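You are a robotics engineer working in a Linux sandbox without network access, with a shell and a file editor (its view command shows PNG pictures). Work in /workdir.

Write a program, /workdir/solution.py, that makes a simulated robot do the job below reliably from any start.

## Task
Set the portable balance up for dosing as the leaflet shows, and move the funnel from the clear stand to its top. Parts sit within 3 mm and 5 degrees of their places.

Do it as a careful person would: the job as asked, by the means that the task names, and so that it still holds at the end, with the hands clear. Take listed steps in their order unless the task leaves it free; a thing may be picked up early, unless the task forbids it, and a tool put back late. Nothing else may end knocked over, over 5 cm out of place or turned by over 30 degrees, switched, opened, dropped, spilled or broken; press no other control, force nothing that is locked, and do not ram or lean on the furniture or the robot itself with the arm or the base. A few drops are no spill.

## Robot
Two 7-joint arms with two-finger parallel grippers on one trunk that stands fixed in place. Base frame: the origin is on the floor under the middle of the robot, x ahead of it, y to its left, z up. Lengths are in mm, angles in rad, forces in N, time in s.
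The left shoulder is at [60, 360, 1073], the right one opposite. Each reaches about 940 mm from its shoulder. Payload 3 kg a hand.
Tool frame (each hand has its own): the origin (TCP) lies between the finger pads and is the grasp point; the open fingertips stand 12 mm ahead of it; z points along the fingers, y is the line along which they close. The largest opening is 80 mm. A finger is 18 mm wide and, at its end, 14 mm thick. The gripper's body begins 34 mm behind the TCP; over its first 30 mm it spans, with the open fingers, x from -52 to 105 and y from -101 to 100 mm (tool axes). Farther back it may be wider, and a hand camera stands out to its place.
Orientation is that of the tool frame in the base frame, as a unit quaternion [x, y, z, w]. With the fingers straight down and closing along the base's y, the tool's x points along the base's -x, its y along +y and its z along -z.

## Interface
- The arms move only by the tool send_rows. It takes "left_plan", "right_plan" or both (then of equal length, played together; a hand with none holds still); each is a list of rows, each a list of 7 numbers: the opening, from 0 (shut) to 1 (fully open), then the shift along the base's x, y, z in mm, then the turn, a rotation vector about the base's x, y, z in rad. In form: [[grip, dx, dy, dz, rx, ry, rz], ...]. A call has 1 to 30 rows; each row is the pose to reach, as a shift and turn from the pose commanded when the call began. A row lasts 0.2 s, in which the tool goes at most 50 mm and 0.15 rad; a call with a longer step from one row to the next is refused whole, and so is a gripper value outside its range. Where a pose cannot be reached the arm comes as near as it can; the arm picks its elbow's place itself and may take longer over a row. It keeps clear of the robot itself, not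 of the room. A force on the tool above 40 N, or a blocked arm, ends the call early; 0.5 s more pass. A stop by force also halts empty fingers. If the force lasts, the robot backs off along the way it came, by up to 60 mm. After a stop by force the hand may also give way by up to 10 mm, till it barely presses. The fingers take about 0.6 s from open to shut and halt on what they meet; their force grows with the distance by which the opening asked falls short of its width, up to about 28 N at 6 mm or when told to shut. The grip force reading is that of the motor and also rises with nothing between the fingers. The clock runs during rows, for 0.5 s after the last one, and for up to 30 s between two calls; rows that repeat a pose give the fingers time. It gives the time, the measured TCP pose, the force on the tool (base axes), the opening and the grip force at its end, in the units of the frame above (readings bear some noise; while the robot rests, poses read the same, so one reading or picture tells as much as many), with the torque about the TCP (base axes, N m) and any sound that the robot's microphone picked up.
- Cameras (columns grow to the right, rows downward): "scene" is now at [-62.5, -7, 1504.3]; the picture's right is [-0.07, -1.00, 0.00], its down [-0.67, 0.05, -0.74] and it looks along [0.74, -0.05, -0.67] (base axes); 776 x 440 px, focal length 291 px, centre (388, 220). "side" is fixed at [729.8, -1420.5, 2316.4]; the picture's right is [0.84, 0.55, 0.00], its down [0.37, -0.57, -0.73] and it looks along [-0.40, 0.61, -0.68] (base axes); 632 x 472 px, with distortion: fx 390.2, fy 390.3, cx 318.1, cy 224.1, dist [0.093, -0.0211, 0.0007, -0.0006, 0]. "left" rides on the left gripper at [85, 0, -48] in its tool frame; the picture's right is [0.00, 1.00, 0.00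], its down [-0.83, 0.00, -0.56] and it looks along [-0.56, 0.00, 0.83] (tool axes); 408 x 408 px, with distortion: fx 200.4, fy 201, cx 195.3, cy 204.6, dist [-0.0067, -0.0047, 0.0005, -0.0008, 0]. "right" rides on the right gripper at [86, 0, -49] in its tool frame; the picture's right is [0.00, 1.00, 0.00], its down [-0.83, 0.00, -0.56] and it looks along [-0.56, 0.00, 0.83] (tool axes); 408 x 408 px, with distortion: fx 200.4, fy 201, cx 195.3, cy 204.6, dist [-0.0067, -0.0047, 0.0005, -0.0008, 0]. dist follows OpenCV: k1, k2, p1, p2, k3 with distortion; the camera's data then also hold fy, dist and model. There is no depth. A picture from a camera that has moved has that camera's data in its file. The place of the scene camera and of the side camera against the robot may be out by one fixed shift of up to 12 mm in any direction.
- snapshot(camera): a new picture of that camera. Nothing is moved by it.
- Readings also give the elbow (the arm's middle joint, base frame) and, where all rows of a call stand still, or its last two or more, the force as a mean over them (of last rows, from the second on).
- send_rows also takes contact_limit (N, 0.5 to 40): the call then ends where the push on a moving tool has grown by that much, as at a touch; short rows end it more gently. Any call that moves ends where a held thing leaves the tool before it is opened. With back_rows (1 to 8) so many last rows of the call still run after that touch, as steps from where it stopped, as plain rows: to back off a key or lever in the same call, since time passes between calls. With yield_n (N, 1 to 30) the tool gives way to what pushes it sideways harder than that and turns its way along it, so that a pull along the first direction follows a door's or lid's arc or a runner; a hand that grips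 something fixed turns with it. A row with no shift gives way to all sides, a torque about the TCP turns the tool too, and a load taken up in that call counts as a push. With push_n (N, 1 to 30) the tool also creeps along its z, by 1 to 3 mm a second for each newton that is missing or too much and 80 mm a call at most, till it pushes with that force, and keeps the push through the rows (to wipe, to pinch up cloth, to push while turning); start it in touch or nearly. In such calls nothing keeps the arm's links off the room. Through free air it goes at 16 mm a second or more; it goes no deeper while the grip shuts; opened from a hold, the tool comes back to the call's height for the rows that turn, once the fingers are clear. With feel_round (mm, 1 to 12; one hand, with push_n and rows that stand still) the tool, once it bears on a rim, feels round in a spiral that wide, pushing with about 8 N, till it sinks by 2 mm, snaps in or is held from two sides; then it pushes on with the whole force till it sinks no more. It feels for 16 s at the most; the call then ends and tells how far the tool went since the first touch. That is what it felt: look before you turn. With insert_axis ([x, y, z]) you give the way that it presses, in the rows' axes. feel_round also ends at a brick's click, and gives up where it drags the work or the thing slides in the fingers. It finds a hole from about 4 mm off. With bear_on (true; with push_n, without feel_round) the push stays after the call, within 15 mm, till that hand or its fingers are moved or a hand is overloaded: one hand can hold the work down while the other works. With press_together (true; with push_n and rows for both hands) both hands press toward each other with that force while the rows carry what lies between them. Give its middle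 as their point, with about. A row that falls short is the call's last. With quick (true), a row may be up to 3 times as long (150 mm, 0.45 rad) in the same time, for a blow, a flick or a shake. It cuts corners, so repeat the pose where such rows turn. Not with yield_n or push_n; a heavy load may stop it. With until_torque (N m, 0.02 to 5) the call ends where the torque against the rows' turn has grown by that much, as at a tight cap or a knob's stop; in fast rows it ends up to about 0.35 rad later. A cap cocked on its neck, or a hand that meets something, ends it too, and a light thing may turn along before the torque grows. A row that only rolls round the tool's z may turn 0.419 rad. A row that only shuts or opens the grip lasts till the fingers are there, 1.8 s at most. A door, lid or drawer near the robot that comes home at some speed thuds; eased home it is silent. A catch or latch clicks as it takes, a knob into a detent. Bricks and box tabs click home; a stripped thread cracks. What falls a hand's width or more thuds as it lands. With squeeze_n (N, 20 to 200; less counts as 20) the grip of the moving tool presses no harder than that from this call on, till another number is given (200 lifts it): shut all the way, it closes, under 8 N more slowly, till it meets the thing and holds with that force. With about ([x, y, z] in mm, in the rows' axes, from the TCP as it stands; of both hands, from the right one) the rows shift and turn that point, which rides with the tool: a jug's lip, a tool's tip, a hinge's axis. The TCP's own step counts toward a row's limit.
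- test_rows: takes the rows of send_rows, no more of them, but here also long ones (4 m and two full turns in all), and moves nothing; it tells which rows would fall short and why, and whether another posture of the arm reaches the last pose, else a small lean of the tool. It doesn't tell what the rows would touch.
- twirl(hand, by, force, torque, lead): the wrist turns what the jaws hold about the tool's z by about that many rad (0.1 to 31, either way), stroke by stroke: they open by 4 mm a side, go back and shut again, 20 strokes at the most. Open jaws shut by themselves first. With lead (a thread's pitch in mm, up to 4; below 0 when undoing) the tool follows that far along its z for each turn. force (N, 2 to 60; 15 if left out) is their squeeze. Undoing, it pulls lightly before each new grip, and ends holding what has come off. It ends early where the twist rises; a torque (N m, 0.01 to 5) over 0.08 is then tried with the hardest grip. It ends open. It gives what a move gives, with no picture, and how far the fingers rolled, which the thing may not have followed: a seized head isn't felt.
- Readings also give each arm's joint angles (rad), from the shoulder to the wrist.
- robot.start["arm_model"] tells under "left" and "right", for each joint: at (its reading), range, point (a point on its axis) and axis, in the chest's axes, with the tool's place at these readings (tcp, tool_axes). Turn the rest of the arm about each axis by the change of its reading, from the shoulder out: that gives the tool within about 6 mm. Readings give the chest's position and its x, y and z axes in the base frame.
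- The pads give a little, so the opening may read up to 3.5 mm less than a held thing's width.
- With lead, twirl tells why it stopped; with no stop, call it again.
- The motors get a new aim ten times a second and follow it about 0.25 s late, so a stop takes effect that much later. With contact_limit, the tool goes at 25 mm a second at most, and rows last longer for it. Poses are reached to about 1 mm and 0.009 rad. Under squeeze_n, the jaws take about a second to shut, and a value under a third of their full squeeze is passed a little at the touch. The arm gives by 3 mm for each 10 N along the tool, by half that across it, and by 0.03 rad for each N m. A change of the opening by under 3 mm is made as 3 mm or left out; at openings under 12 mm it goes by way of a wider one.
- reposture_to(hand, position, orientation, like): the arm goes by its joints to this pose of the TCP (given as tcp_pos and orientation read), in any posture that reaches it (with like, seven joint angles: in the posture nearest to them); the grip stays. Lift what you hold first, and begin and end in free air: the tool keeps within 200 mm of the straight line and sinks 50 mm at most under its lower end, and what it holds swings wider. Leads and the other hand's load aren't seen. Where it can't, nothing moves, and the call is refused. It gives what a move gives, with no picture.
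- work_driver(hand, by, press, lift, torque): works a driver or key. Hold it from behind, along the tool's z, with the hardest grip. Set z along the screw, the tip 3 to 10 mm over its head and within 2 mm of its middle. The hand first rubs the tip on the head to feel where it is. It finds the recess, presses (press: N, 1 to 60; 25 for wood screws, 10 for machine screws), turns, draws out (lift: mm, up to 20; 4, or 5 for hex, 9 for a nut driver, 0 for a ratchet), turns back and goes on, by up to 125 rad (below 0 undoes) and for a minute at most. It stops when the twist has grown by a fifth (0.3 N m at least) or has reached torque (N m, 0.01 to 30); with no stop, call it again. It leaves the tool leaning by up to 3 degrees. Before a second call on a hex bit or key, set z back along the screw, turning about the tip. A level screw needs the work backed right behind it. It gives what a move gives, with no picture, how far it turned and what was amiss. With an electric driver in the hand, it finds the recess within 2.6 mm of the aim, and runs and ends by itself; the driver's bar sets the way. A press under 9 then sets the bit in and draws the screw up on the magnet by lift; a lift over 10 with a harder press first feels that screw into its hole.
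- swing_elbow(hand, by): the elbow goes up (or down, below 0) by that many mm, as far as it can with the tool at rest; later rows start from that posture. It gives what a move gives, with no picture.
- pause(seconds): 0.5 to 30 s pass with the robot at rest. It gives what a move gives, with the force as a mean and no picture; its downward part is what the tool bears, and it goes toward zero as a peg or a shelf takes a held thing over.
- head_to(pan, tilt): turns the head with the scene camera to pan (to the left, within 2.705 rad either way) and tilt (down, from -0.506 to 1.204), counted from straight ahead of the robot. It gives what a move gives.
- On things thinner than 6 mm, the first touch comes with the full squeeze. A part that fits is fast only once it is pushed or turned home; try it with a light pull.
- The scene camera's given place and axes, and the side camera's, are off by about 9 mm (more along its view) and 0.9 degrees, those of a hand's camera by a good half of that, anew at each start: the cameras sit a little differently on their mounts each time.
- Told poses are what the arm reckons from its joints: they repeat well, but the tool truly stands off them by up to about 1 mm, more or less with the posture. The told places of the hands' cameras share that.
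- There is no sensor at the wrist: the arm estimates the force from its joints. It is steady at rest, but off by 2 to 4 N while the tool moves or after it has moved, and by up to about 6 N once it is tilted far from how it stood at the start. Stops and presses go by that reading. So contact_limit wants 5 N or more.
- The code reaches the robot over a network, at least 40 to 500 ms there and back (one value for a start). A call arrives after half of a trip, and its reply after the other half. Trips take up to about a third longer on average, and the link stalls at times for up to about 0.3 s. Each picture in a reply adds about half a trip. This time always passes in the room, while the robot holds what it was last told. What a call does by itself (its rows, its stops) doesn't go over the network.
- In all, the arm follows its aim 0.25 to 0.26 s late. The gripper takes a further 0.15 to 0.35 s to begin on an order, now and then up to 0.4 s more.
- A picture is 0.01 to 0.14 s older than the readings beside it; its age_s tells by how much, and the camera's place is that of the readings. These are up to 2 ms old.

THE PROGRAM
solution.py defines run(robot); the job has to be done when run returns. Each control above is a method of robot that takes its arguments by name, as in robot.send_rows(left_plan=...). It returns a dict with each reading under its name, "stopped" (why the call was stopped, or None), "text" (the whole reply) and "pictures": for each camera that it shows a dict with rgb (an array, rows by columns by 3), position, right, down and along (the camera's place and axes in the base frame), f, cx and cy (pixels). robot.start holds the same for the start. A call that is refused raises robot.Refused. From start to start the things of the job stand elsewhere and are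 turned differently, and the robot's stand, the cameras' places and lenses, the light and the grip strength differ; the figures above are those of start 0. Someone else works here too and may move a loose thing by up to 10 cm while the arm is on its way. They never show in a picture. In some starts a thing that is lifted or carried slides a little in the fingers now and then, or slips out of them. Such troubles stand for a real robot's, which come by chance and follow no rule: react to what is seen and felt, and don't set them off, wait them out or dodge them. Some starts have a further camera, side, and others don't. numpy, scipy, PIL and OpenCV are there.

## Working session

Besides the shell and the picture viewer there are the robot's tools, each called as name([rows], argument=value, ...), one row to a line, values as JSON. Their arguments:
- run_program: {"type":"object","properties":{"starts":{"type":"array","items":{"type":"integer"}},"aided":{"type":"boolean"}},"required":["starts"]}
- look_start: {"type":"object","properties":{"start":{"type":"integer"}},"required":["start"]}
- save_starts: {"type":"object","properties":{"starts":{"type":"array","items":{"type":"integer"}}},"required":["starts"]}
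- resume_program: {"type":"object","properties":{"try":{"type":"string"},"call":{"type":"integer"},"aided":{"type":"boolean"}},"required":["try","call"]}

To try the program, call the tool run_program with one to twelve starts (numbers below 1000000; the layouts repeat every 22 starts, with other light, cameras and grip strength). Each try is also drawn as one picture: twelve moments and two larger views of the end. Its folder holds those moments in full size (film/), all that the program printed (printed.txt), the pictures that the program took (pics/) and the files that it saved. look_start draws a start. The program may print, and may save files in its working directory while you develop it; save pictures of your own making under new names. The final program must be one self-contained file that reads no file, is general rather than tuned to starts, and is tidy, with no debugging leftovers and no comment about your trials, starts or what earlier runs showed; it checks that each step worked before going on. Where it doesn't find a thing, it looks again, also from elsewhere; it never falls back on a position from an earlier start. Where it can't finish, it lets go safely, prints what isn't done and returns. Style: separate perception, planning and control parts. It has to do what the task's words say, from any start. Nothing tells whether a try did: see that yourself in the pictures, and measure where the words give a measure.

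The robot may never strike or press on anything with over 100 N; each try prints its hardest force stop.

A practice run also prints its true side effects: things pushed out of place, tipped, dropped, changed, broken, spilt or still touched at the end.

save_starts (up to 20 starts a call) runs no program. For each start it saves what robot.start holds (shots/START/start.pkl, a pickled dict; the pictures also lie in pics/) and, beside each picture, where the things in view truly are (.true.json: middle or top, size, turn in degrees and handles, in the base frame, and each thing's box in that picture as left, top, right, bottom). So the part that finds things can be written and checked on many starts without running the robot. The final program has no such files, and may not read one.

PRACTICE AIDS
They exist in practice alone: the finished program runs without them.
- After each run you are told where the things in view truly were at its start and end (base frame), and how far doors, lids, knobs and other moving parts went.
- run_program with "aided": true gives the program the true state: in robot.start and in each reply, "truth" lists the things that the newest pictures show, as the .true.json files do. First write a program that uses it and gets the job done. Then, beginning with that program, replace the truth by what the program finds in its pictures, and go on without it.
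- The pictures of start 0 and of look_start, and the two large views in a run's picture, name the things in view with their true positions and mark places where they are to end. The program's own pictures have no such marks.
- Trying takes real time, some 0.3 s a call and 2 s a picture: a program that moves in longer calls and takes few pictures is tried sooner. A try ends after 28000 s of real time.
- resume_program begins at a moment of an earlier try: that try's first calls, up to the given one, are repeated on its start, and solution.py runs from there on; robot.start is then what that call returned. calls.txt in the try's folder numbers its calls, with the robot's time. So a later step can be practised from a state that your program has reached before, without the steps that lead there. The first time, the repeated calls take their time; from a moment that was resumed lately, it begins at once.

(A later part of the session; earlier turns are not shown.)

```bash
cd /workdir && cat src/d_perception_core.py src/e_fit.py src/e_scene.py
```

```text
# ======================================================================================
# Perception
# ======================================================================================

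@dataclass(eq=False)
class Thing:
    shape: Shape
    pose: np.ndarray

    @property
    def position(self):
        return self.pose[:3, 3]

    def hides(self, points, eye, grown):
        local = inverse(self.pose)
        points, eye = apply(local, points), apply(local, eye[None])
        hidden = np.zeros(len(points), bool)
        for solid in self.shape.solids:
            hidden |= solid.cuts(points, eye, grown)
        return hidden


class Load:
    """A held thing and its pose in the tool frame: as it was meant, as it was taken, and now."""

    def __init__(self, thing, meant, in_hand):
        self.thing, self.meant = thing, meant
        self.taken = self.in_hand = self.between_pads(in_hand)

    def between_pads(self, in_hand):
        """The pads centre the thing, and let it slide and swivel only in their own plane."""
        slip = twist_between(np.eye(4), in_hand @ inverse(self.meant))
        return nudged(np.eye(4), slip * (1, 0, 1, 0, 1, 0)) @ self.meant


def joined(store, contents):
    """One thing that stands for a store with what it holds."""
    members = [(thing.shape, inverse(store.pose) @ thing.pose) for thing in (store, *contents)]
    return Thing(Shape(store.shape.name, store.shape.solids, [moved(shape.edges, pose) for shape, pose in members],
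                       marks=[moved(shape.marks, pose) for shape, pose in members]), store.pose)


class View:
    """A picture, the camera that took it and what stood in its way."""

    def __init__(self, camera, picture, mount, blockers=()):
        self.camera, self.blockers = camera, list(blockers)
        axes = np.array([picture[k] for k in ("right", "down", "along")], float).T
        self.told = frame(picture["position"], Rotation.from_matrix(axes).as_matrix())
        self.pose = self.told @ mount
        self.focal = np.array([picture["f"], picture.get("fy", picture["f"])], float)
        self.middle = np.array([picture["cx"], picture["cy"]], float)
        self.lens = np.array(picture.get("dist", np.zeros(5)), float)
        rgb = np.asarray(picture["rgb"], np.float32)[..., :3]
        self.size = np.array(rgb.shape[1::-1])
        self.rgb = rgb / self.white_point(rgb)

    @staticmethod
    def white_point(rgb):
        """The colour of the bright, plain surfaces that fill most of a picture."""
        pixels = rgb[::3, ::3].reshape(-1, 3)
        brightness = pixels.sum(axis=1)
        low, high = np.percentile(brightness, (50, 90))
        return np.median(pixels[(brightness >= low) & (brightness <= high)], axis=0).clip(20)

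    @property
    def eye(self):
        return self.pose[:3, 3]

    def project(self, points):
        """Pixels of points in the base frame, and their depths."""
        local = (points - self.eye) @ self.pose[:3, :3]
        depth = local[..., 2]
        x, y = np.moveaxis((local[..., :2] / np.maximum(depth, 1.0)[..., None]).clip(-2, 2), -1, 0)
        k1, k2, p1, p2, k3 = self.lens
        r2 = x * x + y * y
        radial = 1 + r2 * (k1 + r2 * (k2 + r2 * k3))
        flat = np.stack([x * radial + 2 * p1 * x * y + p2 * (r2 + 2 * x * x),
                         y * radial + 2 * p2 * x * y + p1 * (r2 + 2 * y * y)], axis=-1)
        return flat * self.focal + self.middle, depth

    def shows(self, pixels, depth, margin=3):
        return (depth > 20) & (pixels > margin).all(-1) & (pixels < self.size - 1 - margin).all(-1)

    def clear(self, points, others=()):
        """Whether each point is in the picture, with nothing opaque before it and no finger just behind it."""
        seen = self.shows(*self.project(points))
        behind = points + 40 * unit(points - self.eye)
        for things, ends, grown in ((self.blockers, behind, 2.5), (others, points, -0.5)):
            for thing in things:
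                if thing.shape.opaque and seen.any():
                    seen[seen] = ~thing.hides(ends[seen], self.eye, grown)
        return seen

    def edges_of(self, thing, others=()):
        """The thing's edges that this view should show, in the base frame."""
        edges = moved(thing.shape.edges_seen_from(apply(inverse(thing.pose), self.eye)), thing.pose)
        return edges[self.clear(edges["point"], [o for o in others if o is not thing])]

    def across(self, edges):
        """For each edge point: its pixel, the outward normal in the picture, how far the pixel moves
        along that normal for a step of the point, and the pixels for each mm along the edge."""
        pixels, _ = self.project(edges["point"])
        slope = (self.project(edges["point"][:, None] + 0.01 * np.eye(3))[0] - pixels[:, None]) / 0.01
        tangent = np.einsum("nk,nkc->nc", edges["tangent"], slope)
        normal = unit(tangent[:, ::-1] * (1, -1))
        gradient = np.einsum("nkc,nc->nk", slope, normal)
        sign = np.where((gradient * edges["outward"]).sum(axis=1) < 0, -1, 1)[:, None]
        return pixels, normal * sign, gradient * sign, np.linalg.norm(tangent, axis=1)

    def sample(self, pixels):
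        pixels = pixels.astype(np.float32)
        return cv2.remap(self.rgb, pixels[..., 0], pixels[..., 1], cv2.INTER_LINEAR,
                         borderMode=cv2.BORDER_REPLICATE)


# For each cue, the mix of red, green and blue that is high on the thing's side of an edge.
CUE_MIX = np.array([[0, 0, 0], [-1 / 3] * 3, [1 / 3] * 3, [-1.2, 1.2, 0], [1, -1, 0]])
PROFILE_STEP = 0.5
FAINTEST_EDGE = 0.007
FINEST_DETAIL = 0.8


def edge_responses(view, edges, pixels, normals, scale, reach):
    """How well the picture matches each edge point at offsets along its normal, up to reach pixels."""
    grain = max(FINEST_DETAIL * np.median(scale), 1)
    half_width = np.maximum(edges["width"] * scale / grain / 2, 1.0) / PROFILE_STEP
    n = int((reach / grain + 1.5) / PROFILE_STEP)
    pad = int(half_width.max()) + 6
    offsets = np.arange(-n - pad, n + pad + 1) * PROFILE_STEP * grain
    line = pixels[:, None] + offsets[:, None] * normals[:, None]
    sideways = (normals[:, ::-1] * (grain, -grain))[:, None]
    profile = sum(view.sample(line + k * sideways) for k in (-1, 0, 1)) / 3
    linked = ((np.linalg.norm(np.diff(edges["point"], axis=0), axis=1) < 1.5 * EDGE_SPACING)
              & ((normals[1:] * normals[:-1]).sum(axis=1) > 0.9))
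    for _ in range(3):
        evened = np.diff(profile, axis=0) * linked[:, None, None] / 3
        profile[:-1] += evened
        profile[1:] -= evened
    slope = gaussian_filter1d(profile, 0.7 / PROFILE_STEP, axis=1, order=1) / PROFILE_STEP
    fall = -np.einsum("nsc,nc->ns", slope, CUE_MIX[edges["cue"]])
    fall = np.where((edges["cue"] == ANY)[:, None], np.sqrt((slope ** 2).mean(axis=2)), fall)
    index = np.arange(pad, pad + 2 * n + 1)[None]
    half = np.round(half_width).astype(int)[:, None]
    ridge = (np.take_along_axis(fall, index + half, 1) - np.take_along_axis(fall, index - half, 1)) / 2
    return offsets[index[0]], np.where((edges["width"] > 0)[:, None], ridge, fall[:, index[0]])


def match_edges(view, edges, tolerance):
    """Seeks each edge point in the picture, within some tolerance (pixels) of its expected place.

    Gives the offsets found (nan for none), their weights, and the gradients of View.across."""
    pixels, normals, gradient, stretch = view.across(edges)
    offsets, response = edge_responses(view, edges, pixels, normals,
                                       np.linalg.norm(gradient, axis=1), 2 * tolerance)
    before, at, after = response[:, :-2], response[:, 1:-1], response[:, 2:]
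    peak = (at > before) & (at >= after) & (at > FAINTEST_EDGE)
    merit = np.where(peak, at * np.exp(-0.5 * (offsets[1:-1] / tolerance) ** 2), 0)
    best = (np.arange(len(edges)), merit.argmax(axis=1))
    before, at, after = before[best], at[best], after[best]
    fine = 0.5 * (before - after) / np.minimum(before - 2 * at + after, -1e-9)
    found = np.where(peak[best], offsets[1:-1][best[1]] + (offsets[1] - offsets[0]) * fine, np.nan)
    firmness = at.clip(1e-6) ** 2 / (at.clip(1e-6) ** 2 + (2.5 * FAINTEST_EDGE) ** 2)
    return found, firmness * np.minimum(stretch, 1.0), gradient


def slack(shift, turn_by, pivot=np.eye(4)):
    """How far a pose may be off: shifts along and turns about the axes of a pivot in the thing's own
    frame. The result is the covariance of the thing's twist."""
    axes = pivot[:3, :3]
    lever = np.block([[axes, np.cross(pivot[:3, 3], axes.T).T], [0 * axes, axes]])
    spread = lever * np.r_[np.broadcast_to(shift, 3), np.radians(np.broadcast_to(turn_by, 3))]
    return spread @ spread.T


ON_BENCH = slack((8, 8, 0.05), (0.01, 0.01, 8))
IN_RACK = slack((0.3, 0.5, 0.05), (0.5, 0.01, 0.5))
VIEW_SLACK = slack(0.6, 0.1)
MOUNT_SLACK = slack((5, 5, 8), 0.6)
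BENCH_SLACK = 15.0
EDGE_BIAS, SHAPE_ERROR = 0.4, 1.2
COARSE_TO_FINE = (6, 4, 2.5, 1.5, 1, 0.5)


def pixel_slopes(pose, points, gradient):
    """How each edge point's pixel moves along its normal when the pose is nudged."""
    gradient = gradient @ pose[:3, :3]
    return np.c_[gradient, np.cross(apply(inverse(pose), points), gradient)]


def pixel_tolerance(view, thing, tolerance):
    return float(np.clip(tolerance * view.focal[0] / distance(view.pose, thing.pose), 1, 12))


def fit(views, slacks, others=(), tolerances=COARSE_TO_FINE, loose_views=False, mounts=None):
    """Moves the things, each within about its slack, till their edges lie on those in the pictures.

    Blur may make a thing look a little too large or too small in each view, which is allowed for.
    Loose views may give a little, too. With mounts, these and the height of the
    bench are fitted as well, and the result is how much higher the bench is than it was taken to be."""
    things = list(slacks)
    scene = things + [other for other in others if other not in slacks]
    priors = {thing: (thing.pose, slacks[thing]) for thing in things}
    if loose_views:
        priors.update({view: (np.eye(4), VIEW_SLACK) for view in views})
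    if mounts:
        priors.update({camera: (np.eye(4), MOUNT_SLACK) for camera in mounts})
    columns = {key: slice(6 * i, 6 * i + 6) for i, key in enumerate(priors)}
    sightings = list(itertools.product(views, things))
    stiffness = block_diag(*[np.linalg.inv(given) for _, given in priors.values()], BENCH_SLACK ** -2,
                           np.eye(len(sightings)) / EDGE_BIAS ** 2)
    state = np.zeros(6 * len(priors) + 1)
    view_poses = {view: view.told if mounts else view.pose for view in views}

    def current(key):
        return nudged(priors[key][0], state[columns[key]]) if key in priors else np.eye(4)

    def update():
        for thing in things:
            thing.pose = raised(current(thing), state[-1])
        for view in views:
            view.pose = view_poses[view] @ current(view.camera) @ current(view)

    for camera in mounts or ():
        state[columns[camera]] = twist_between(np.eye(4), mounts[camera])
    for tolerance in tolerances:
        blocks = []
        for i, (view, thing) in enumerate(sightings):
            edges = view.edges_of(thing, scene)
            if len(edges) < 6:
                continue
            pixels = pixel_tolerance(view, thing, tolerance)
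            found, weight, gradient = match_edges(view, edges, pixels)
            slopes = np.zeros((len(edges), len(stiffness)))
            noise = np.hypot(1, SHAPE_ERROR * np.linalg.norm(gradient, axis=1))
            slopes[:, len(state) + i] = (edges["width"] == 0) * noise
            slopes[:, columns[thing]] = pixel_slopes(thing.pose, edges["point"], gradient)
            for key in {view, view.camera} & set(priors):
                slopes[:, columns[key]] = -pixel_slopes(view.pose, edges["point"], gradient)
            slopes[:, len(state) - 1] = gradient[:, 2] if mounts else 0
            seen = np.isfinite(found)
            blocks.append((slopes[seen], found[seen], (weight / noise ** 2)[seen], np.full(seen.sum(), 0.6 * pixels)))
        if not blocks:
            break
        slopes, found, weight, scatter = map(np.concatenate, zip(*blocks))
        step, pull = np.zeros(len(stiffness)), stiffness[:, :len(state)] @ state
        for loose in (3, 1.5, 1, 1):
            weighted = slopes.T * (weight / (1 + ((found - slopes @ step) / (loose * scatter)) ** 2))
            step = np.linalg.solve(weighted @ slopes + stiffness, weighted @ found - pull)
        state += step[:len(state)]
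        update()
    for camera in mounts or ():
        mounts[camera] = current(camera)
    return state[-1]


def support(views, thing, others=()):
    """The share of the thing's edges that the pictures show just where they should be."""
    matched, expected = 0.0, 0.0
    for view in views:
        edges = view.edges_of(thing, others)
        if len(edges):
            pixels = pixel_tolerance(view, thing, 0.7)
            found, weight, _ = match_edges(view, edges, pixels)
            matched += np.nansum(weight * np.exp(-(found / pixels) ** 2))
            expected += np.minimum(view.across(edges)[3], 1).sum()
    return matched / (expected + 10)


MAP_STEP = 2.0
DIRECTIONS = 16
CLEAR_CONTRAST = 0.05


def mark_maps(views, grid, cue, width, tolerance):
    """For each direction, a map of how plainly the views show a mark on the level grid of points."""
    total, count = np.zeros((DIRECTIONS, *grid.shape[:2]), np.float32), 0.5
    window = np.ones((2 * round(tolerance / MAP_STEP) + 1,) * 2, np.uint8)
    for view in views:
        coarse = grid[::4, ::4]
        seen = view.clear(coarse.reshape(-1, 3)).reshape(coarse.shape[:2]).astype(np.float32)
        seen = cv2.resize(cv2.erode(seen, np.ones((3, 3))), grid.shape[1::-1], interpolation=cv2.INTER_NEAREST)
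        image = cv2.GaussianBlur(view.sample(view.project(grid)[0]) @ CUE_MIX[cue].astype(np.float32), (0, 0), 0.6)

        def beside(angle):
            offset = (width / 2 + 3) / MAP_STEP * np.array([np.sin(angle), np.cos(angle)])
            return cv2.warpAffine(image, np.c_[np.eye(2), -offset], image.shape[::-1],
                                  borderMode=cv2.BORDER_REPLICATE)

        around = [beside(2 * np.pi * k / DIRECTIONS) for k in range(DIRECTIONS)]
        for k in range(DIRECTIONS):
            out, left, back, right = (around[(k + i * DIRECTIONS // 4) % DIRECTIONS] for i in range(4))
            contrast = image - np.maximum(out, back) if width else back - out
            contrast = np.maximum(contrast - 0.7 * np.abs(left - right), 0)
            total[k] += seen * cv2.dilate(contrast / (contrast + CLEAR_CONTRAST), window)
        count = count + seen
    return total / count


def search(views, shape, foot, area, tolerance, most=5):
    """The likeliest upright poses of the shape, with its foot at that height and within the area
    (least and greatest x and y). Its marks may lie off by the tolerance."""
    pad = int(np.hypot(*shape.marks["point"][:, :2].T).max() / MAP_STEP) + 2
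    xs, ys = (np.arange(low - pad * MAP_STEP, high + pad * MAP_STEP, MAP_STEP) for low, high in area)
    yaws = np.arange(0, shape.period or 1, 4.0)
    size = len(xs) - 2 * pad, len(ys) - 2 * pad
    scores = np.zeros((len(yaws), *size), np.float32)
    kinds = np.c_[shape.marks["point"][:, 2], shape.marks["cue"], shape.marks["width"]].round(1)
    for kind in np.unique(kinds, axis=0):
        marks = shape.marks[(kinds == kind).all(axis=1)]
        marks = marks[::len(marks) // 48 + 1]
        grid = np.stack(np.meshgrid(xs, ys, [foot + kind[0]], indexing="ij"), axis=-1)[:, :, 0]
        maps = mark_maps(views, grid, int(kind[1]), kind[2], tolerance)
        normals = np.cross(marks["tangent"], Z) if kind[2] else marks["outward"]
        for score, yaw in zip(scores, yaws):
            cells = np.round(apply(upright((0, 0, 0), yaw), marks["point"])[:, :2] / MAP_STEP).astype(int) + pad
            angles = np.degrees(np.arctan2(normals[:, 1], normals[:, 0])) + yaw
            for (i, j), k in zip(cells, np.round(angles * DIRECTIONS / 360).astype(int) % DIRECTIONS):
                score += maps[k, i:i + size[0], j:j + size[1]] / len(marks)
    best = cv2.GaussianBlur(scores.max(axis=0), (0, 0), 1.0)
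    peaks = np.argwhere(best == maximum_filter(best, size=15))
    peaks = sorted(peaks, key=lambda peak: -best[tuple(peak)])[:most]
    return [upright((xs[i + pad], ys[j + pad], foot), yaws[scores[:, i, j].argmax()]) for i, j in peaks]




USUAL_BENCH_HEIGHT = 725.0
WORK_AREA = ((540, 1010), (-520, 420))
# The support that a thing needs to count as seen; glass shows fewer of its edges.
ENOUGH_SUPPORT = {"balance": 0.45, "lid": 0.5, "rack": 0.4, "pane": 0.35, "pan": 0.4, "cup": 0.4,
                  "funnel": 0.3, "vial": 0.28}


class Scene:
    """What is known of the bench and the things on it, and of how the cameras sit on the hands."""

    def __init__(self):
        self.bench = USUAL_BENCH_HEIGHT
        self.mounts = {"left": np.eye(4), "right": np.eye(4)}
        self.waiting = {shape: [Thing(shape, np.eye(4))] for shape in WAITING_HEIGHT}
        self.waiting[PANE] = [Thing(PANE, slot) for slot in RACK_SLOTS]
        self.balance, self.rack = self.waiting[BALANCE][0], self.waiting[RACK][0]
        self.stand = Thing(STAND, np.eye(4))
        self.unfound = [self.waiting[shape][0] for shape in WAITING_HEIGHT]
        self.seated = {}

    @property
    def things(self):
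        return [*itertools.chain(*self.waiting.values()), *self.seated.values(), self.stand]

    def obstacles(self, *left_out):
        furniture = [Thing(shape, frame(self.bench * Z)) for shape in (BENCH, BACK_OF_BENCH)]
        return [thing for thing in self.things if thing not in left_out] + furniture

    def holder_of(self, seat):
        return next(thing for thing in (self.balance, *self.seated.values()) if thing.shape is seat.holder)

    def place_of(self, seat):
        return self.holder_of(seat).pose @ seat.pose

    def company(self, thing):
        """The things that move when this one is moved."""
        groups = ([self.balance, *self.seated.values()], [self.rack, *self.waiting[PANE]],
                  [self.stand, *self.waiting[CUP], *self.waiting[FUNNEL]])
        return next((group for group in groups if thing in group), [thing])

    def move(self, thing, pose):
        step = pose @ inverse(thing.pose)
        for member in self.company(thing):
            member.pose = step @ member.pose

    def stand_in(self, thing):
        """A copy of the thing to try poses with; the rack's has the panes in it."""
        return joined(thing, self.waiting[PANE]) if thing is self.rack else Thing(thing.shape, thing.pose)

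    def is_seen(self, views, thing, others=None):
        return support(views, thing, others or self.things) >= ENOUGH_SUPPORT[thing.shape.name]

    def calibrate(self, views):
        """Fits the cameras' mounts and the bench's height to the things that are easy to see."""
        for view in views:
            view.pose = view.told @ self.mounts[view.camera]
        plain = []
        for shape in (BALANCE, RACK, LID, PAN, CUP):
            model = self.stand_in(self.waiting[shape][0]).shape
            plain += [Thing(model, pose) for pose in
                      search(views, model, self.bench + WAITING_HEIGHT[shape], WORK_AREA, 4, 1)]
        for tolerances in ((8, 6, 4, 3, 2), (2, 1.5, 1, 1)):
            self.bench += fit(views, dict.fromkeys(plain, ON_BENCH), (), tolerances, True, self.mounts)
            plain = [thing for thing in plain if self.is_seen(views, thing, plain)]

    def seek(self, views, thing):
        """Searches the whole work area for a waiting thing."""
        model, others = self.stand_in(thing).shape, self.obstacles(thing)
        found = [Thing(model, pose) for pose in
                 search(views, model, self.bench + WAITING_HEIGHT[thing.shape], WORK_AREA, 1.5, 8)]
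        for trial in found:
            fit(views, {trial: ON_BENCH}, others, (4, 2.5, 1.5, 1, 0.5))
        best = max(found, key=lambda trial: support(views, trial, others))
        if not self.is_seen(views, best, others):
            return False
        if thing in self.unfound:
            self.unfound.remove(thing)
            if thing.shape in (CUP, FUNNEL):
                thing.pose = best.pose
                self.place_stand()
        self.move(thing, nearest_like(model, best.pose, thing.pose))
        return True

    def confirm(self, views, thing):
        """Refines a waiting thing's pose, if the views show it about where it was."""
        if thing.shape is PANE and not self.confirm(views, self.rack):
            return False
        trial, others = self.stand_in(thing), self.obstacles(thing)
        if thing.shape is PANE:
            fit(views, {trial: IN_RACK}, others, COARSE_TO_FINE[2:])
        else:
            fit(views, {trial: ON_BENCH}, others)
        if distance(trial.pose, thing.pose) > 8 or not self.is_seen(views, trial, others):
            return False
        if thing in (self.balance, self.rack):
            self.move(thing, trial.pose)
        thing.pose = trial.pose
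        return True

    def place_stand(self):
        """Infers the clear stand from the cup and the funnel in it."""
        cup, funnel = self.waiting[CUP][0].position, self.waiting[FUNNEL][0].position
        (x, y, _), line = (cup + funnel) / 2, cup - funnel
        self.stand.pose = upright((x, y, self.bench), np.degrees(np.arctan2(line[1], line[0])))

    def measure_held(self, views, load, tool, seat):
        """Fits the held part together with its holder, so that the errors common to both drop out."""
        part, holder = load.thing, self.holder_of(seat)
        in_fingers = slack((2, 0.5, 3), (0.2, 0.6, 0.15), inverse(load.taken))
        trials = [Thing(part.shape, raised(tool @ load.taken, -slide)) for slide in (0, 5, 10, 15, 20)]
        for trial in trials:
            fit(views, {trial: in_fingers}, self.things, COARSE_TO_FINE[1:-1])
        best = max(trials, key=lambda trial: support(views, trial, self.things))
        part.pose = tool @ load.between_pads(inverse(tool) @ best.pose)
        slacks = {self.balance: slack((1.5, 1.5, 0.3), (0.1, 0.1, 1)), part: in_fingers}
        slacks.setdefault(holder, slack((1.5, 1.5, 0.7), (0.2, 0.2, 1)))
        before = self.balance.pose
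        fit(views, slacks, self.things, COARSE_TO_FINE[1:], True)
        self.balance.pose = upright((*self.balance.position[:2], before[2, 3]), yaw_of(self.balance.pose))
        load.in_hand = inverse(tool) @ part.pose
        return self.is_seen(views, part) and self.is_seen(views, holder, self.things + [part])

    def measure_seated(self, views, part, seat):
        """How far a part that was let go lies from its seat, in mm and degrees; None if it isn't there."""
        part.pose = nearest_like(part.shape, self.place_of(seat), part.pose)
        middle = frame(part.shape.height / 2 * Z)
        fit(views, {self.balance: slack((1.5, 1.5, 0.05), (0.01, 0.01, 1)), part: slack(3, 3, middle)},
            self.things, loose_views=True)
        if not self.is_seen(views, part):
            return None
        miss = twist_between(nearest_like(part.shape, self.place_of(seat), part.pose) @ middle, part.pose @ middle)
        return sizes(miss)


def nearest_like(shape, place, pose):
    """Of the poses in which the shape fills the place alike, the one that is turned most like the pose."""
    relative = place[:3, :3].T @ pose[:3, :3]
    spin = np.degrees(np.arctan2(relative[1, 0] - relative[0, 1], relative[0, 0] + relative[1, 1]))
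    return place @ upright((0, 0, 0), spin - wrap(spin, shape.period) if shape.period else spin)
```

```bash
cd /workdir && cat src/f_planning_core.py src/f_planning_more.py src/g_control.py
```

```text
# ======================================================================================
# Planning
# ======================================================================================

SIDE_SIGN = {"left": 1, "right": -1}
FINGERS_DOWN = np.diag([-1.0, 1.0, -1.0])
CAMERA_IN_TOOL = frame((85.5, 0, -48.5), np.array([[0, 1, 0], [-0.8265, 0, -0.563], [-0.563, 0, 0.8265]]).T)
CAMERA_PITCH = 34.3
UPPER_ARM, LOWER_ARM, WRIST_OFFSET, TOOL_LENGTH = 326.6, 392.8, 88.0, 207.0
ROLL_RANGE = (-192, 100)
FOREARM_KINK, LEAST_BEND, LEAST_STRETCH = 12.0, 15.0, 330.0


def tool_turn(heading, tilt, lean=0.0):
    """The tool's orientation. Untilted, the fingers point down and the camera looks toward the
    heading. The tilt swings the fingers toward the heading, about the line along which they close."""
    return Rotation.from_euler("ZYX", (heading, -tilt, lean), degrees=True).as_matrix() @ FINGERS_DOWN


def looking_at(target, away, heading, pitch):
    """The tool pose that has its camera that far from the target, pitched that far from straight down."""
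    rotation = tool_turn(heading, pitch - CAMERA_PITCH)
    camera = frame(rotation=rotation) @ CAMERA_IN_TOOL
    return frame(target - away * camera[:3, 2] - camera[:3, 3], rotation)


def forearm_thing(wrist, elbow):
    axis = unit(elbow - wrist)
    across = unit(np.cross(Z, axis))
    return Thing(FOREARM, frame(wrist, np.c_[across, np.cross(axis, across), axis]))


class Reach:
    """Where one arm can go with its elbow up."""

    def __init__(self, side, shoulder):
        self.sign, self.shoulder = SIDE_SIGN[side], np.asarray(shoulder, float)

    def spare(self, pose):
        """How much farther the arm could stretch."""
        to_shoulder = self.shoulder - apply(pose, -TOOL_LENGTH * Z)
        axial = to_shoulder @ pose[:3, 2]
        radial = np.sqrt(max(to_shoulder @ to_shoulder - axial ** 2, 0))
        return UPPER_ARM + LOWER_ARM - np.hypot(axial, radial - WRIST_OFFSET)

    def wrist_and_elbow(self, pose, rounds=2):
        flange, axis = apply(pose, -TOOL_LENGTH * Z), pose[:3, 2]
        elbow = self.shoulder
        for _ in range(rounds):
            back = elbow - flange
            wrist = flange + WRIST_OFFSET * unit(back - (back @ axis) * axis)
            line = wrist - self.shoulder
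            length = np.linalg.norm(line)
            part = (UPPER_ARM ** 2 - LOWER_ARM ** 2 + length ** 2) / (2 * length)
            up = unit(Z - line * line[2] / length ** 2)
            elbow = self.shoulder + part * line / length + np.sqrt(max(UPPER_ARM ** 2 - part ** 2, 0)) * up
        return wrist, elbow

    def angles(self, pose):
        """Heading, tilt and lean of the tool, with the heading counted the way that the wrist rolls."""
        heading, pitch, lean = Rotation.from_matrix(pose[:3, :3] @ FINGERS_DOWN).as_euler("ZYX", degrees=True)
        line = pose[:3, 3] - self.shoulder
        middle = np.degrees(np.arctan2(line[1], line[0])) + self.sign * np.mean(ROLL_RANGE)
        return np.array([middle + wrap(heading - middle), -pitch, lean])

    def allows(self, pose, spare):
        """Whether the pose is in reach, with the wrist's joints away from their ends."""
        if self.spare(pose) < spare:
            return False
        wrist, elbow = self.wrist_and_elbow(pose)
        outward = unit(unit(wrist - elbow) + unit(wrist - self.shoulder)) @ pose[:3, :3]
        middle = np.mean(ROLL_RANGE)
        roll = middle + wrap(-self.sign * np.degrees(np.arctan2(outward[1], -outward[0])) - middle)
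        return (ROLL_RANGE[0] < roll < ROLL_RANGE[1] and outward[2] < np.cos(np.radians(20))
                and np.linalg.norm(wrist - self.shoulder) > LEAST_STRETCH)

    def bend(self, pose):
        """The angle by which the hand hangs below the forearm's line. Near zero, the wrist may flip."""
        forearm = unit(np.subtract(*self.wrist_and_elbow(pose, 1)))
        below = unit(forearm * forearm[2] - Z)
        return np.degrees(np.arctan2(pose[:3, 2] @ below, pose[:3, 2] @ forearm)) - FOREARM_KINK

    def eased(self, pose):
        """The pose with as much of its tilt taken back as keeps the wrist from flipping."""
        heading, tilt, lean = self.angles(pose)
        poses = (frame(pose[:3, 3], tool_turn(heading, share * tilt, lean)) for share in np.linspace(1, 0, 26))
        return next((pose for pose in poses if self.bend(pose) > LEAST_BEND), pose)

    def line(self, start, end, step=25.0, swing=6.0):
        """Poses from start (left out) to end, at most a step and a swing apart."""
        first, last = self.angles(start), self.angles(end)
        n = int(max(distance(start, end) / step, np.linalg.norm(last - first) / swing)) + 1
        return [frame(start[:3, 3] + k * (end - start)[:3, 3], tool_turn(*(first + k * (last - first))))
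                for k in np.arange(1, n + 1) / n]


FULL_OPENING = 80.0
SPARE_REACH = 10.0
SAFE_GAP = 15.0
ARM_GAP = 60.0
CRUISING_HEIGHT = 172.0
AWKWARD = 9.0


def clearance(movers, obstacles, enough):
    """The least gap between the movers and the obstacles, as far as it is under what is enough."""
    least = enough
    for mover, obstacle in itertools.product(movers, obstacles):
        relative = inverse(obstacle.pose) @ mover.pose
        centres = apply(relative, mover.shape.centres)
        for solid in obstacle.shape.solids:
            for i in np.flatnonzero(solid.gap(centres) - mover.shape.radii < least):
                least = min(least, solid.gap(apply(relative, mover.shape.solids[i].skin)).min())
    return least


def arm_bodies(reach, pose, opening, load=None):
    bodies = [Thing(hand_shape(round(opening)), pose), forearm_thing(*reach.wrist_and_elbow(pose))]
    return bodies + ([Thing(load.thing.shape, pose @ load.in_hand)] if load else [])


def clear_paths(reach, start, end, opening, load, obstacles, other_arm, step, swing):
    """Clear ways between two poses, the best first: straight, or else higher up and nearer to the shoulder."""
    def gaps(pose):
        bodies = arm_bodies(reach, pose, opening, load)
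        return np.array([clearance(bodies, obstacles, SAFE_GAP), clearance(bodies, other_arm, ARM_GAP)])

    def via(pose, height, pull):
        back = unit((reach.shoulder - pose[:3, 3]) * (1, 1, 0))
        return shifted(pose, pull * back + (height - pose[2, 3]) * Z)

    def through(stops):
        return [pose for a, b in zip(stops, stops[1:]) if not np.allclose(a, b, atol=1e-4)
                for pose in reach.line(a, b, step, swing)] or [end]

    if gaps(end)[1] < ARM_GAP / 2:
        return
    needed = np.minimum(gaps(start), gaps(end)) - 2
    ways = [[]]
    for lift, pull in sorted(itertools.product((0, 25, 50, 90, 150), (0, 40, 90, 160)), key=sum):
        height = max(start[2, 3], end[2, 3]) + lift
        ways.append([via(start, height, 0), via(start, height, pull), via(end, height, pull), via(end, height, 0)])
        ways.append(ways[-1][1:3])
    for vias in ways:
        path = through([start, *map(reach.eased, through([start, *vias, end])), end])
        if (all(reach.allows(pose, SPARE_REACH / 2) for pose in path[2:])
                and all((gaps(pose) >= needed).all() for pose in path)):
            yield path


@dataclass(frozen=True)
class Grip:
    """How a part is held: its width between the pads, the opening to come and go with, the height
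    on the part that the fingertips go down to, and the places along the part that may be used."""
    width: float
    opening: float
    tips: float
    offsets: tuple = (0,)

    def is_met_by(self, width):
        return max(self.width - 4.5, 1) < width < self.width + 2.5

    def tool_pose(self, spin, tilt, offset):
        rotation = tool_turn(0, tilt)
        pads = self.tips + 8.5 * np.cos(np.radians(tilt)) + 9 * abs(np.sin(np.radians(tilt)))
        return upright((0, 0, 0), spin) @ frame(offset * X + pads * Z - 3.5 * rotation[:, 2], rotation)


ROUND_OFFSETS = (0, 4, -4, 8, -8, 11, -11)
GRIPS = {PAN: Grip(33, 52, 15.5), VIAL: Grip(24.5, 44, 20), PANE: Grip(3, 20, 80, (0, 12, -12, 24, -24)),
         LID: Grip(49, 70, 15.5, ROUND_OFFSETS), CUP: Grip(48, 66, 25.5, ROUND_OFFSETS), FUNNEL: Grip(55, 72, 77)}


@dataclass
class Transfer:
    """A way for one arm to move one part: the grasp is the tool's pose on the part, and the source and
    the goal are the part's poses, turned in one of the ways in which it looks the same."""
    cost: float
    reach: Reach
    part: Thing
    grasp: np.ndarray
    source: np.ndarray
    goal: np.ndarray


def station_cost(reach, pose, top, opening, obstacles):
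    """How awkward it is to come straight down to the pose from the top height; inf if it can't be done."""
    high = raised(pose, max(top - pose[2, 3], 0))
    spare = min(reach.spare(pose), reach.spare(high))
    if spare < SPARE_REACH / 2 or not (reach.allows(pose, 0) and reach.allows(high, 0)):
        return np.inf
    gap = 12.0
    for height in np.arange(pose[2, 3], high[2, 3], 35.0):
        hand, forearm = arm_bodies(reach, raised(pose, height - pose[2, 3]), opening)
        gap = min(clearance([hand], obstacles, gap), clearance([forearm], obstacles, gap + 8) - 8)
        if gap < 0.5:
            return np.inf
    tightness = 3 * max(3 - gap, 0) + max(SPARE_REACH - spare, 0)
    return (max(35 - spare, 0) / 15) ** 2 + ((12 - gap) / 5) ** 2 + tightness + abs(reach.angles(pose)[0]) / 300


def plan_transfer(reach, part, place, obstacles, bench, best_yet=np.inf):
    """The least awkward transfer of the part to the place, or None. A round part is best put in with
    the hand facing ahead, so that the other hand can watch from the side."""
    shape, grip = part.shape, GRIPS[part.shape]
    alike = [upright((0, 0, 0), yaw) for yaw in np.arange(0, 360, shape.period or 7.5)]
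    spins = np.arange(0, 90, 15) if shape is LID else (0,)
    ways = [((tilt / 25) ** 2 + (offset / (24 if shape is PANE else 4)) ** 2, spin, tilt, offset)
            for spin in spins for tilt in range(-50, 51, 5) for offset in grip.offsets]
    best = None
    for cost, *way in sorted(ways):
        grasp, ends = grip.tool_pose(*way), []
        for pose in (place, part.pose):
            if cost >= best_yet:
                break
            top = max(bench + CRUISING_HEIGHT, pose[2, 3] + 50) + grasp[2, 3]
            own = arm_bodies(reach, pose @ grasp, grip.opening)[:1]
            if clearance(own, [Thing(shape, pose)], 2) < 2:
                break
            costs = [station_cost(reach, pose @ turned @ grasp, top, grip.opening, obstacles) for turned in alike]
            if pose is place and not shape.period:
                costs += 3 * np.array([(pose @ turned @ grasp)[0, 1] ** 2 for turned in alike])
            cost += min(costs)
            ends.append(pose @ alike[np.argmin(costs)])
        if len(ends) == 2 and cost < best_yet:
            best_yet, best = cost, Transfer(cost, reach, part, grasp, ends[1], ends[0])
    return best


def best_transfer(reaches, parts, place, scene):
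    """The best transfer of one of the parts to the place, by the nearer arm if it can; or None."""
    best = None
    for reach in sorted(reaches, key=lambda reach: np.linalg.norm(reach.shoulder - parts[0].position)):
        for part in parts:
            best = plan_transfer(reach, part, place, scene.obstacles(part), scene.bench,
                                 best.cost - 0.2 if best else np.inf) or best
        if best:
            break
    return best


def plan_halfway(reaches, part, place, scene, most_cost):
    """A transfer to a free spot on the bench from which the part is easily taken on to the place, or None."""
    beside = [thing for thing in scene.obstacles(part) if thing.shape is not BENCH]
    spots = [Thing(part.shape, upright((x, y, scene.bench), yaw_of(part.pose)))
             for x in range(610, 771, 40) for y in range(-380, 301, 40)]
    spots = [spot for spot in spots if clearance([spot], beside, 35) >= 35]
    for spot in sorted(spots, key=lambda spot: distance(spot.pose, part.pose))[:12]:
        if any(plan_transfer(reach, spot, place, scene.obstacles(part), scene.bench, AWKWARD / 2) for reach in reaches):
            first = best_transfer(reaches, [part], spot.pose, scene)
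            return first if first and first.cost < most_cost else None
    return None


def view_poses(reach, target, crossing, sights, obstacles, other_arm):
    """Tool poses, the best first, from which the camera sees the sights about the target, looking well
    across the heading that is given as crossing."""
    def oddness(away, heading, pitch):
        return (((away - 240) / 90) ** 2 + ((pitch - 60) / 18) ** 2 + ((heading + reach.sign * 50) / 80) ** 2
                + (max(65 - abs(wrap(heading - crossing, 180)), 0) / 15) ** 2)

    choices = itertools.product(range(220, 461, 40), -reach.sign * np.arange(-40, 151, 8), range(40, 81, 10))
    opaque, ready = [thing for thing in obstacles + other_arm if thing.shape.opaque], []
    for odd, choice in sorted((oddness(*choice), choice) for choice in choices):
        while ready and ready[0][0] <= odd:
            yield looking_at(target, *heapq.heappop(ready)[1])
        pose = looking_at(target, *choice)
        if not reach.allows(pose, 2 * SPARE_REACH) or reach.bend(pose) < 0:
            continue
        bodies = arm_bodies(reach, pose, FULL_OPENING)
        if clearance(bodies, obstacles, 35) >= 35 and clearance(bodies, other_arm, ARM_GAP) >= ARM_GAP:
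            hidden = np.any([thing.hides(sights, (pose @ CAMERA_IN_TOOL)[:3, 3], -1) for thing in opaque], axis=0)
            heapq.heappush(ready, (odd + 15 * hidden.mean(), choice))
    for _, choice in sorted(ready):
        yield looking_at(target, *choice)


MOST_BALANCE_SHIFT, MOST_BALANCE_TURN = 43.0, 20.0
AMPLE_REACH = 28.0
BALANCE_MIDDLE = np.array([-30.0, 0, 0])


def pane_reach(reach, balance):
    """The reach that the arm has to spare at the farthest pane, with the balance in that pose."""
    grasps = [GRIPS[PANE].tool_pose(spin, tilt, -24) for spin in (0, 180) for tilt in (20, 30)]
    return min(max(reach.spare(balance @ seat.pose @ grasp) for grasp in grasps)
               for seat in SEATS if seat.part is PANE)


def sliding(start, end, step):
    """Upright poses from start (left out) to end."""
    swing = wrap(yaw_of(end) - yaw_of(start))
    n = int((distance(start, end) + abs(swing)) / step) + 1
    return [upright(start[:3, 3] + k * (end - start)[:3, 3], yaw_of(start) + k * swing)
            for k in np.arange(1, n + 1) / n]


def plan_balance_move(reach, balance, home, obstacles):
    """A pose near the balance's home that it can slide to, and that brings all its slots into reach."""
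    options = []
    for shift, bearing, swing in itertools.product(np.linspace(0, MOST_BALANCE_SHIFT, 8), range(0, 360, 10),
                                                   np.linspace(-1, 1, 17) * MOST_BALANCE_TURN):
        pose = upright(home[:3, 3] + turn(Z, bearing) @ (shift * X), yaw_of(home) + swing)
        middle_shift = np.linalg.norm(apply(pose, BALANCE_MIDDLE) - apply(home, BALANCE_MIDDLE))
        if middle_shift <= MOST_BALANCE_SHIFT and (pose - home)[:2, 3] @ (reach.shoulder - home[:3, 3])[:2] >= 0:
            options.append((min(pane_reach(reach, pose), AMPLE_REACH) - shift / 50 - abs(swing) / 10, pose))
    needed = min(clearance([balance], obstacles, 9) - 1, 8)
    for _, pose in sorted(options, key=lambda option: -option[0]):
        if all(clearance([Thing(BALANCE, step)], obstacles, needed) >= needed
               for step in sliding(balance.pose, pose, 10)[::-1]):
            return pose
    return balance.pose


def post_grasp(sign, tilt):
    """The tool's pose on the balance for holding the front post on the left (1) or the right (-1)."""
    middle = (POST_INNER + POST_OUTER) / 2
    return frame((-middle, sign * middle, POST_TOP - 13), tool_turn(-sign * 90, tilt))


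def balance_between(left_tool, right_tool, bench):
    """The balance's pose when the hands hold its front posts."""
    left, right = left_tool[:3, 3], right_tool[:3, 3]
    x, y, _ = (left + right) / 2
    yaw = np.degrees(np.arctan2(right[0] - left[0], left[1] - right[1]))
    return upright((x, y, bench), yaw) @ frame((POST_INNER + POST_OUTER) / 2 * X)


# ======================================================================================
# Control
# ======================================================================================

MOST_ROWS = 30
GENTLE_CONTACT, FIRM_CONTACT = 7.0, 12.0


class Trouble(Exception):
    """A step went wrong."""


class Arm:
    """One arm: what it was last told and what it last reported."""

    def __init__(self, robot, side):
        self.robot, self.side = robot, side
        start = robot.start
        chest = frame(start["chest position"], np.array(start["chest axes"]).T)
        self.reach = Reach(side, apply(chest, start["arm_model"][side]["point"][0]))
        self.read(start)
        self.aim, self.opening = self.pose, self.width
        self.load = None

    def read(self, reply):
        def reading(name):
            return np.array(reply[f"{self.side}_{name}"], float)
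        self.pose = frame(reading("tcp_pos"), Rotation.from_quat(reading("orientation")).as_matrix())
        self.width, self.force, self.elbow = float(reading("grip_width")), reading("ft_force"), reading("elbow")

    def row_to(self, pose):
        return [float(v) for v in (self.opening / FULL_OPENING, *(pose - self.aim)[:3, 3],
                                   *rotvec(pose[:3, :3] @ self.aim[:3, :3].T))]

    def bodies(self):
        wrist, _ = self.reach.wrist_and_elbow(self.pose)
        return [Thing(hand_shape(round(self.width)), self.pose), forearm_thing(wrist, self.elbow)]

    @property
    def lost_load(self):
        return self.load is not None and not GRIPS[self.load.thing.shape].is_met_by(self.width)

    def can_follow(self, path):
        """Asks the robot whether its joints allow the path, from the posture that the arm is in."""
        rows = np.array([self.row_to(pose) for pose in path[::-1][::len(path) // MOST_ROWS + 1][::-1]])
        for last, row in zip(rows, rows[1:]):
            if np.linalg.norm(row[4:] - last[4:]) > np.pi:
                row[4:] -= 2 * np.pi * unit(row[4:])
        return "fall short" not in self.robot.test_rows(**{f"{self.side}_plan": rows.tolist()})["text"]

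    def feel_to(self, pose, step, limit=GENTLE_CONTACT):
        """Moves along a line, easing in and out. Tells whether it got there without meeting anything."""
        path = self.reach.line(self.aim, pose, step, max(step / 4, 1))
        ease_in = self.reach.line(self.aim, path[0], step / 2, max(step / 8, 1))[:-1]
        return drive({self: ease_in + path + path[-1:]}, limit)

    def move_to(self, pose, step=5.0, limit=FIRM_CONTACT):
        if not self.feel_to(pose, step, limit):
            raise Trouble(f"the {self.side} arm met something")

    def settle(self, pose):
        """Moves to the pose, and takes out what is left between it and the measured one."""
        self.move_to(pose)
        for _ in range(3):
            miss = twist_between(self.pose, pose)
            if np.linalg.norm(miss[:3]) < 0.6 and np.degrees(np.linalg.norm(miss[3:])) < 0.25:
                break
            self.move_to(nudged(self.aim, miss))

    def set_opening(self, opening):
        self.opening = float(np.clip(opening, 0, FULL_OPENING))
        drive({self: [self.aim] * 3})


def drive(paths, limit=None):
    """Takes each arm through its poses, one a row and all together. Tells whether they got there."""
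    length = max(map(len, paths.values()))
    paths = {arm: list(path) + [path[-1]] * (length - len(path)) for arm, path in paths.items()}
    robot = next(iter(paths)).robot
    for first in range(0, length, MOST_ROWS):
        parts = {arm: path[first:first + MOST_ROWS] for arm, path in paths.items()}
        plans = {f"{arm.side}_plan": [arm.row_to(pose) for pose in part] for arm, part in parts.items()}
        try:
            reply = robot.send_rows(**plans, **({"contact_limit": limit} if limit else {}))
        except robot.Refused as refusal:
            raise Trouble(f"a move was refused: {refusal}") from refusal
        arrived = not reply["stopped"]
        for arm, part in parts.items():
            arm.read(reply)
            miss = twist_between(arm.pose, part[-1])
            on_aim = np.linalg.norm(miss[:3]) < 12 and np.linalg.norm(miss[3:]) < 0.08
            arm.aim = part[-1] if on_aim and not reply["stopped"] else arm.pose
            arrived &= on_aim
            if arm.lost_load:
                raise Trouble(f"the {arm.load.thing.shape.name} slipped out of the fingers")
        if not arrived:
            return False
    return True
```

```bash
cd /workdir && cat dev/lax.py dev/trace.py dev/build.sh dev/sum.sh dev/lg.sh; ls runs | tail -20
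```

```text
ENOUGH_SUPPORT.update(balance=0.3, lid=0.3, pane=0.2, rack=0.3, pan=0.3, cup=0.3, funnel=0.1, vial=0.1)


# ---- development tracing (not part of the final program)
import time as _time, pickle as _pickle, traceback as _tb
np.set_printoptions(precision=1,suppress=True,linewidth=220)
_LOG=[]; _N=[0]; _EV=[]
def _log(*a): _LOG.append('%d '%_N[0]+' '.join(str(x) for x in a))
def _p(p): return '(%.1f %.1f %.1f y%.1f l%.1f)'%(*p[:3,3],yaw_of(p),lean_of(p))
class _Robot:
    def __init__(s,r): s._r=r; s.start=r.start; s.Refused=r.Refused; s.truth=None
    def __getattr__(s,name):
        f=getattr(s._r,name)
        def g(**k):
            _N[0]+=1; rep=f(**k)
            if name=='send_rows':
                for side in('left','right'):
                    if side+'_plan' in k:
                        pl=k[side+'_plan']
                        _log('   rows',side[0],len(pl),np.array(pl[-1][1:4]),'g%.0f'%(pl[-1][0]*80),{a:b for a,b in k.items() if 'plan' not in a} or '','->',np.array(rep[side+'_tcp_pos']),'f',np.array(rep[side+'_ft_force']),'w',rep[side+'_grip_width'],'t',rep['time'],'q7 %s'%','.join('%.0f'%np.degrees(q) for q in rep[side+'_joint angles']),*(['STOP',rep['stopped']] if rep['stopped'] else []))
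                if rep['stopped'] or any(w in rep['text'] for w in ('sound','heard','thud','click','short')): _log('   TEXT',' | '.join(l for l in rep['text'].split('\n') if not l.startswith(('left_','right_','chest','head','time')))[:400])
            if name=='test_rows':
                if 'short' in rep['text']: _log('   TEST',rep['text'][:150])
            elif rep.get('truth'):
                s.truth=rep['truth']; tr=s.truth if isinstance(s.truth,list) else s.truth.get('things',[])
                odd=[(t['name'],t['centre'],t['yaw'],t.get('tilt')) for t in tr if (t.get('tilt') or 0)>8 and 'leaflet' not in t['name']]
                if odd: _log('ODD',odd)
            return rep
        return g
def _wrap(owner,name,show):
    f=owner[name] if isinstance(owner,dict) else getattr(owner,name)
    def g(*a,**k):
        t=_time.process_time(); r=f(*a,**k)
        try:
            s=show(r,*a,**k)
            if s is not None: _log(name,s,'[%.1fs]'%(_time.process_time()-t))
        except Exception as e: _log(name,'logfail',repr(e))
        return r
    if isinstance(owner,dict): owner[name]=g
    else: setattr(owner,name,g)
_JOB=[None]
def _truth(shape,pose):
    tr=_JOB[0].robot.truth
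    if not tr: return ''
    tr=tr if isinstance(tr,list) else tr.get('things',[])
    c=apply(pose,(-30,0,73) if shape is BALANCE else shape.height/2*Z)
    key={'pan':'vial pan','vial':'dosing vial','cup':'funnel cup','funnel':'powder funnel','pane':'glass pane','rack':'pane rack'}.get(shape.name,shape.name)
    m=[t for t in tr if t['name'].endswith(key)]
    if not m: return ''
    t=min(m,key=lambda t:np.linalg.norm(c-t['centre']))
    return ' TRUE %s err %s yaw %s tilt %s'%(t['centre'],c-t['centre'],t['yaw'],t.get('tilt'))
def _ev(kind,views,things,**k): _EV.append(dict(kind=kind,n=_N[0],views=[(v.n,v.camera,v.pose,v.told,[(b.shape.name,getattr(b.shape,'key',None),b.pose) for b in v.blockers]) for v in views],things=[(t.shape.name,t.pose) for t in things if 'bench' not in t.shape.name],**k))
_hs=hand_shape
def hand_shape(o,w=True):
    s=_hs(o,w); s.key=(o,w); return s
def _look(r,s,arm): r.n=_N[0]
_wrap(Job,'look',_look)
def _seen(r,s,views,t,others=None):
    _ev('seen',views,[t]+[o for o in (others or s.things) if o is not t],mounts=dict(s.mounts),bench=s.bench)
    return '%s %s %s %s%s'%(t.shape.name,r,_p(t.pose),' '.join('%.2f'%support([v],t,others or s.things) for v in views) if len(views)<4 else '%.2f'%support(views,t,others or s.things),_truth(t.shape,t.pose))
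_wrap(Scene,'is_seen',_seen)
_wrap(Scene,'calibrate',lambda r,s,v:'%.1f %s'%(s.bench,[twist_between(np.eye(4),m)*[1,1,1,57,57,57] for m in s.mounts.values()]))
_wrap(Scene,'seek',lambda r,s,v,t:'%s %s %s'%(t.shape.name,r,_p(t.pose)))
def _held(r,s,v,load,tool,seat):
    m=twist_between(nearest_like(seat.part,s.place_of(seat),load.thing.pose),load.thing.pose)*[1,1,1,57.3,57.3,57.3]
    sl=(tool@load.in_hand-tool@load.taken)[:3,3]
    return '%s %s off seat %s %s %s'%(seat.part.name,r,m,'SLIDE' if np.linalg.norm(sl)>4 else 'slid',sl)
_wrap(Scene,'measure_held',_held)
_wrap(Scene,'measure_seated',lambda r,s,v,part,seat:'%s %s %s'%(seat.name,None if r is None else np.array(r),twist_between(nearest_like(seat.part,s.place_of(seat),part.pose),part.pose)*[1,1,1,57.3,57.3,57.3]))
_wrap(Job,'choose_transfer',lambda r,s,seat:_ct((next(a for a in s.arms if a.reach is r[0].reach),r[0]),seat)+' whole %s'%r[1])
_ct=(lambda r,seat:'%s %s cost %.1f grasp %s pick %s spare %.0f place %s spare %.0f'%(seat.name,r[0].side,r[1].cost,r[1].grasp[:3,3],r[0].reach.angles(r[1].source@r[1].grasp),r[0].reach.spare(r[1].source@r[1].grasp),r[0].reach.angles(r[1].goal@r[1].grasp),r[0].reach.spare(r[1].goal@r[1].grasp)))
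_wrap(Job,'post_observer',lambda r,s,arm,*a:'%s %s'%(s.partner(arm).pose[:3,3],s.partner(arm).reach.angles(s.partner(arm).pose)))
_wrap(Job,'try_travel',lambda r,s,arm,pose:None if r else 'NOWAY %s %s %s -> %s %s'%(arm.side,arm.pose[:3,3],arm.reach.angles(arm.pose),pose[:3,3],arm.reach.angles(pose)))
_wrap(globals(),'plan_balance_move',lambda r,reach,*a:'%s %.0f'%(_p(r),pane_reach(reach,r)))
_init=Job.__init__
def _jinit(s,robot): _init(s,robot); _JOB[0]=s
Job.__init__=_jinit
_tinit=Trouble.__init__
def _tr(s,*a): Exception.__init__(s,*a); _log('TROUBLE',*a)
def print(*a): _log('PRINT',*a)
Trouble.__init__=_tr
_run=run
def run(robot):
    try: _run(_Robot(robot))
    except Exception: _log(_tb.format_exc()); raise
    finally:
        open('log.txt','w').write('\n'.join(_LOG)+'\n'); _pickle.dump(_EV,open('events.pkl','wb'))
#!/bin/sh
# usage: build.sh [extra dev files...]  -> solution.py
cd /workdir && cat src/*.py "$@" > solution.py && python3 -m py_compile solution.py
#!/bin/sh
# usage: sum.sh run starts...
r=$1; shift
for s in "$@"; do echo "== $s"; W=250 /workdir/dev/lg.sh ${r}_start$s 0 9999 | grep 'TROUBLE\|STOP\|ODD\|heard\|Error\|NOWAY\|TEST\|SLIDE' | sed 's/STOP \([0-9]*\) (\([a-z]*\) hand): the force on the tool.*/STOP force/; s/ | stopped.*//' | awk '/ODD/{if(o++>1)next} /SLIDE/{if($3==p)next; p=$3} /TEST/{if(t++>1)next} {print}' | head -${N:-14} | cut -c1-${W:-130}; done
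#!/bin/sh
# usage: lg.sh rundir first last [grep -v pattern]
awk -v a=$2 -v b=$3 '$1>=a && $1<=b' /workdir/runs/$1/log.txt | sed 's/ \[[0-9.]*s\]//; s/ t [0-9.]* q7 [-0-9.,]*//; s/{.contact_limit.: /{/; s/   */ /g; s/left joints allow[^|]*|//; s/right joints allow[^|]*|//; s/STOP stopped in row/STOP/; s/TRUE \[[^]]*\] //' | grep -v "${4:-NOTHING}" | cut -c1-${W:-170}
019_start1
019_start2
019_start3
019_start4
020_start2
020_start20
020_start21
020_start5
020_start6
020_start7
020_start8
020_start9
021_start0
022_start10
022_start11
022_start21
022_start6
022_start8
022_start9
023_start21
```

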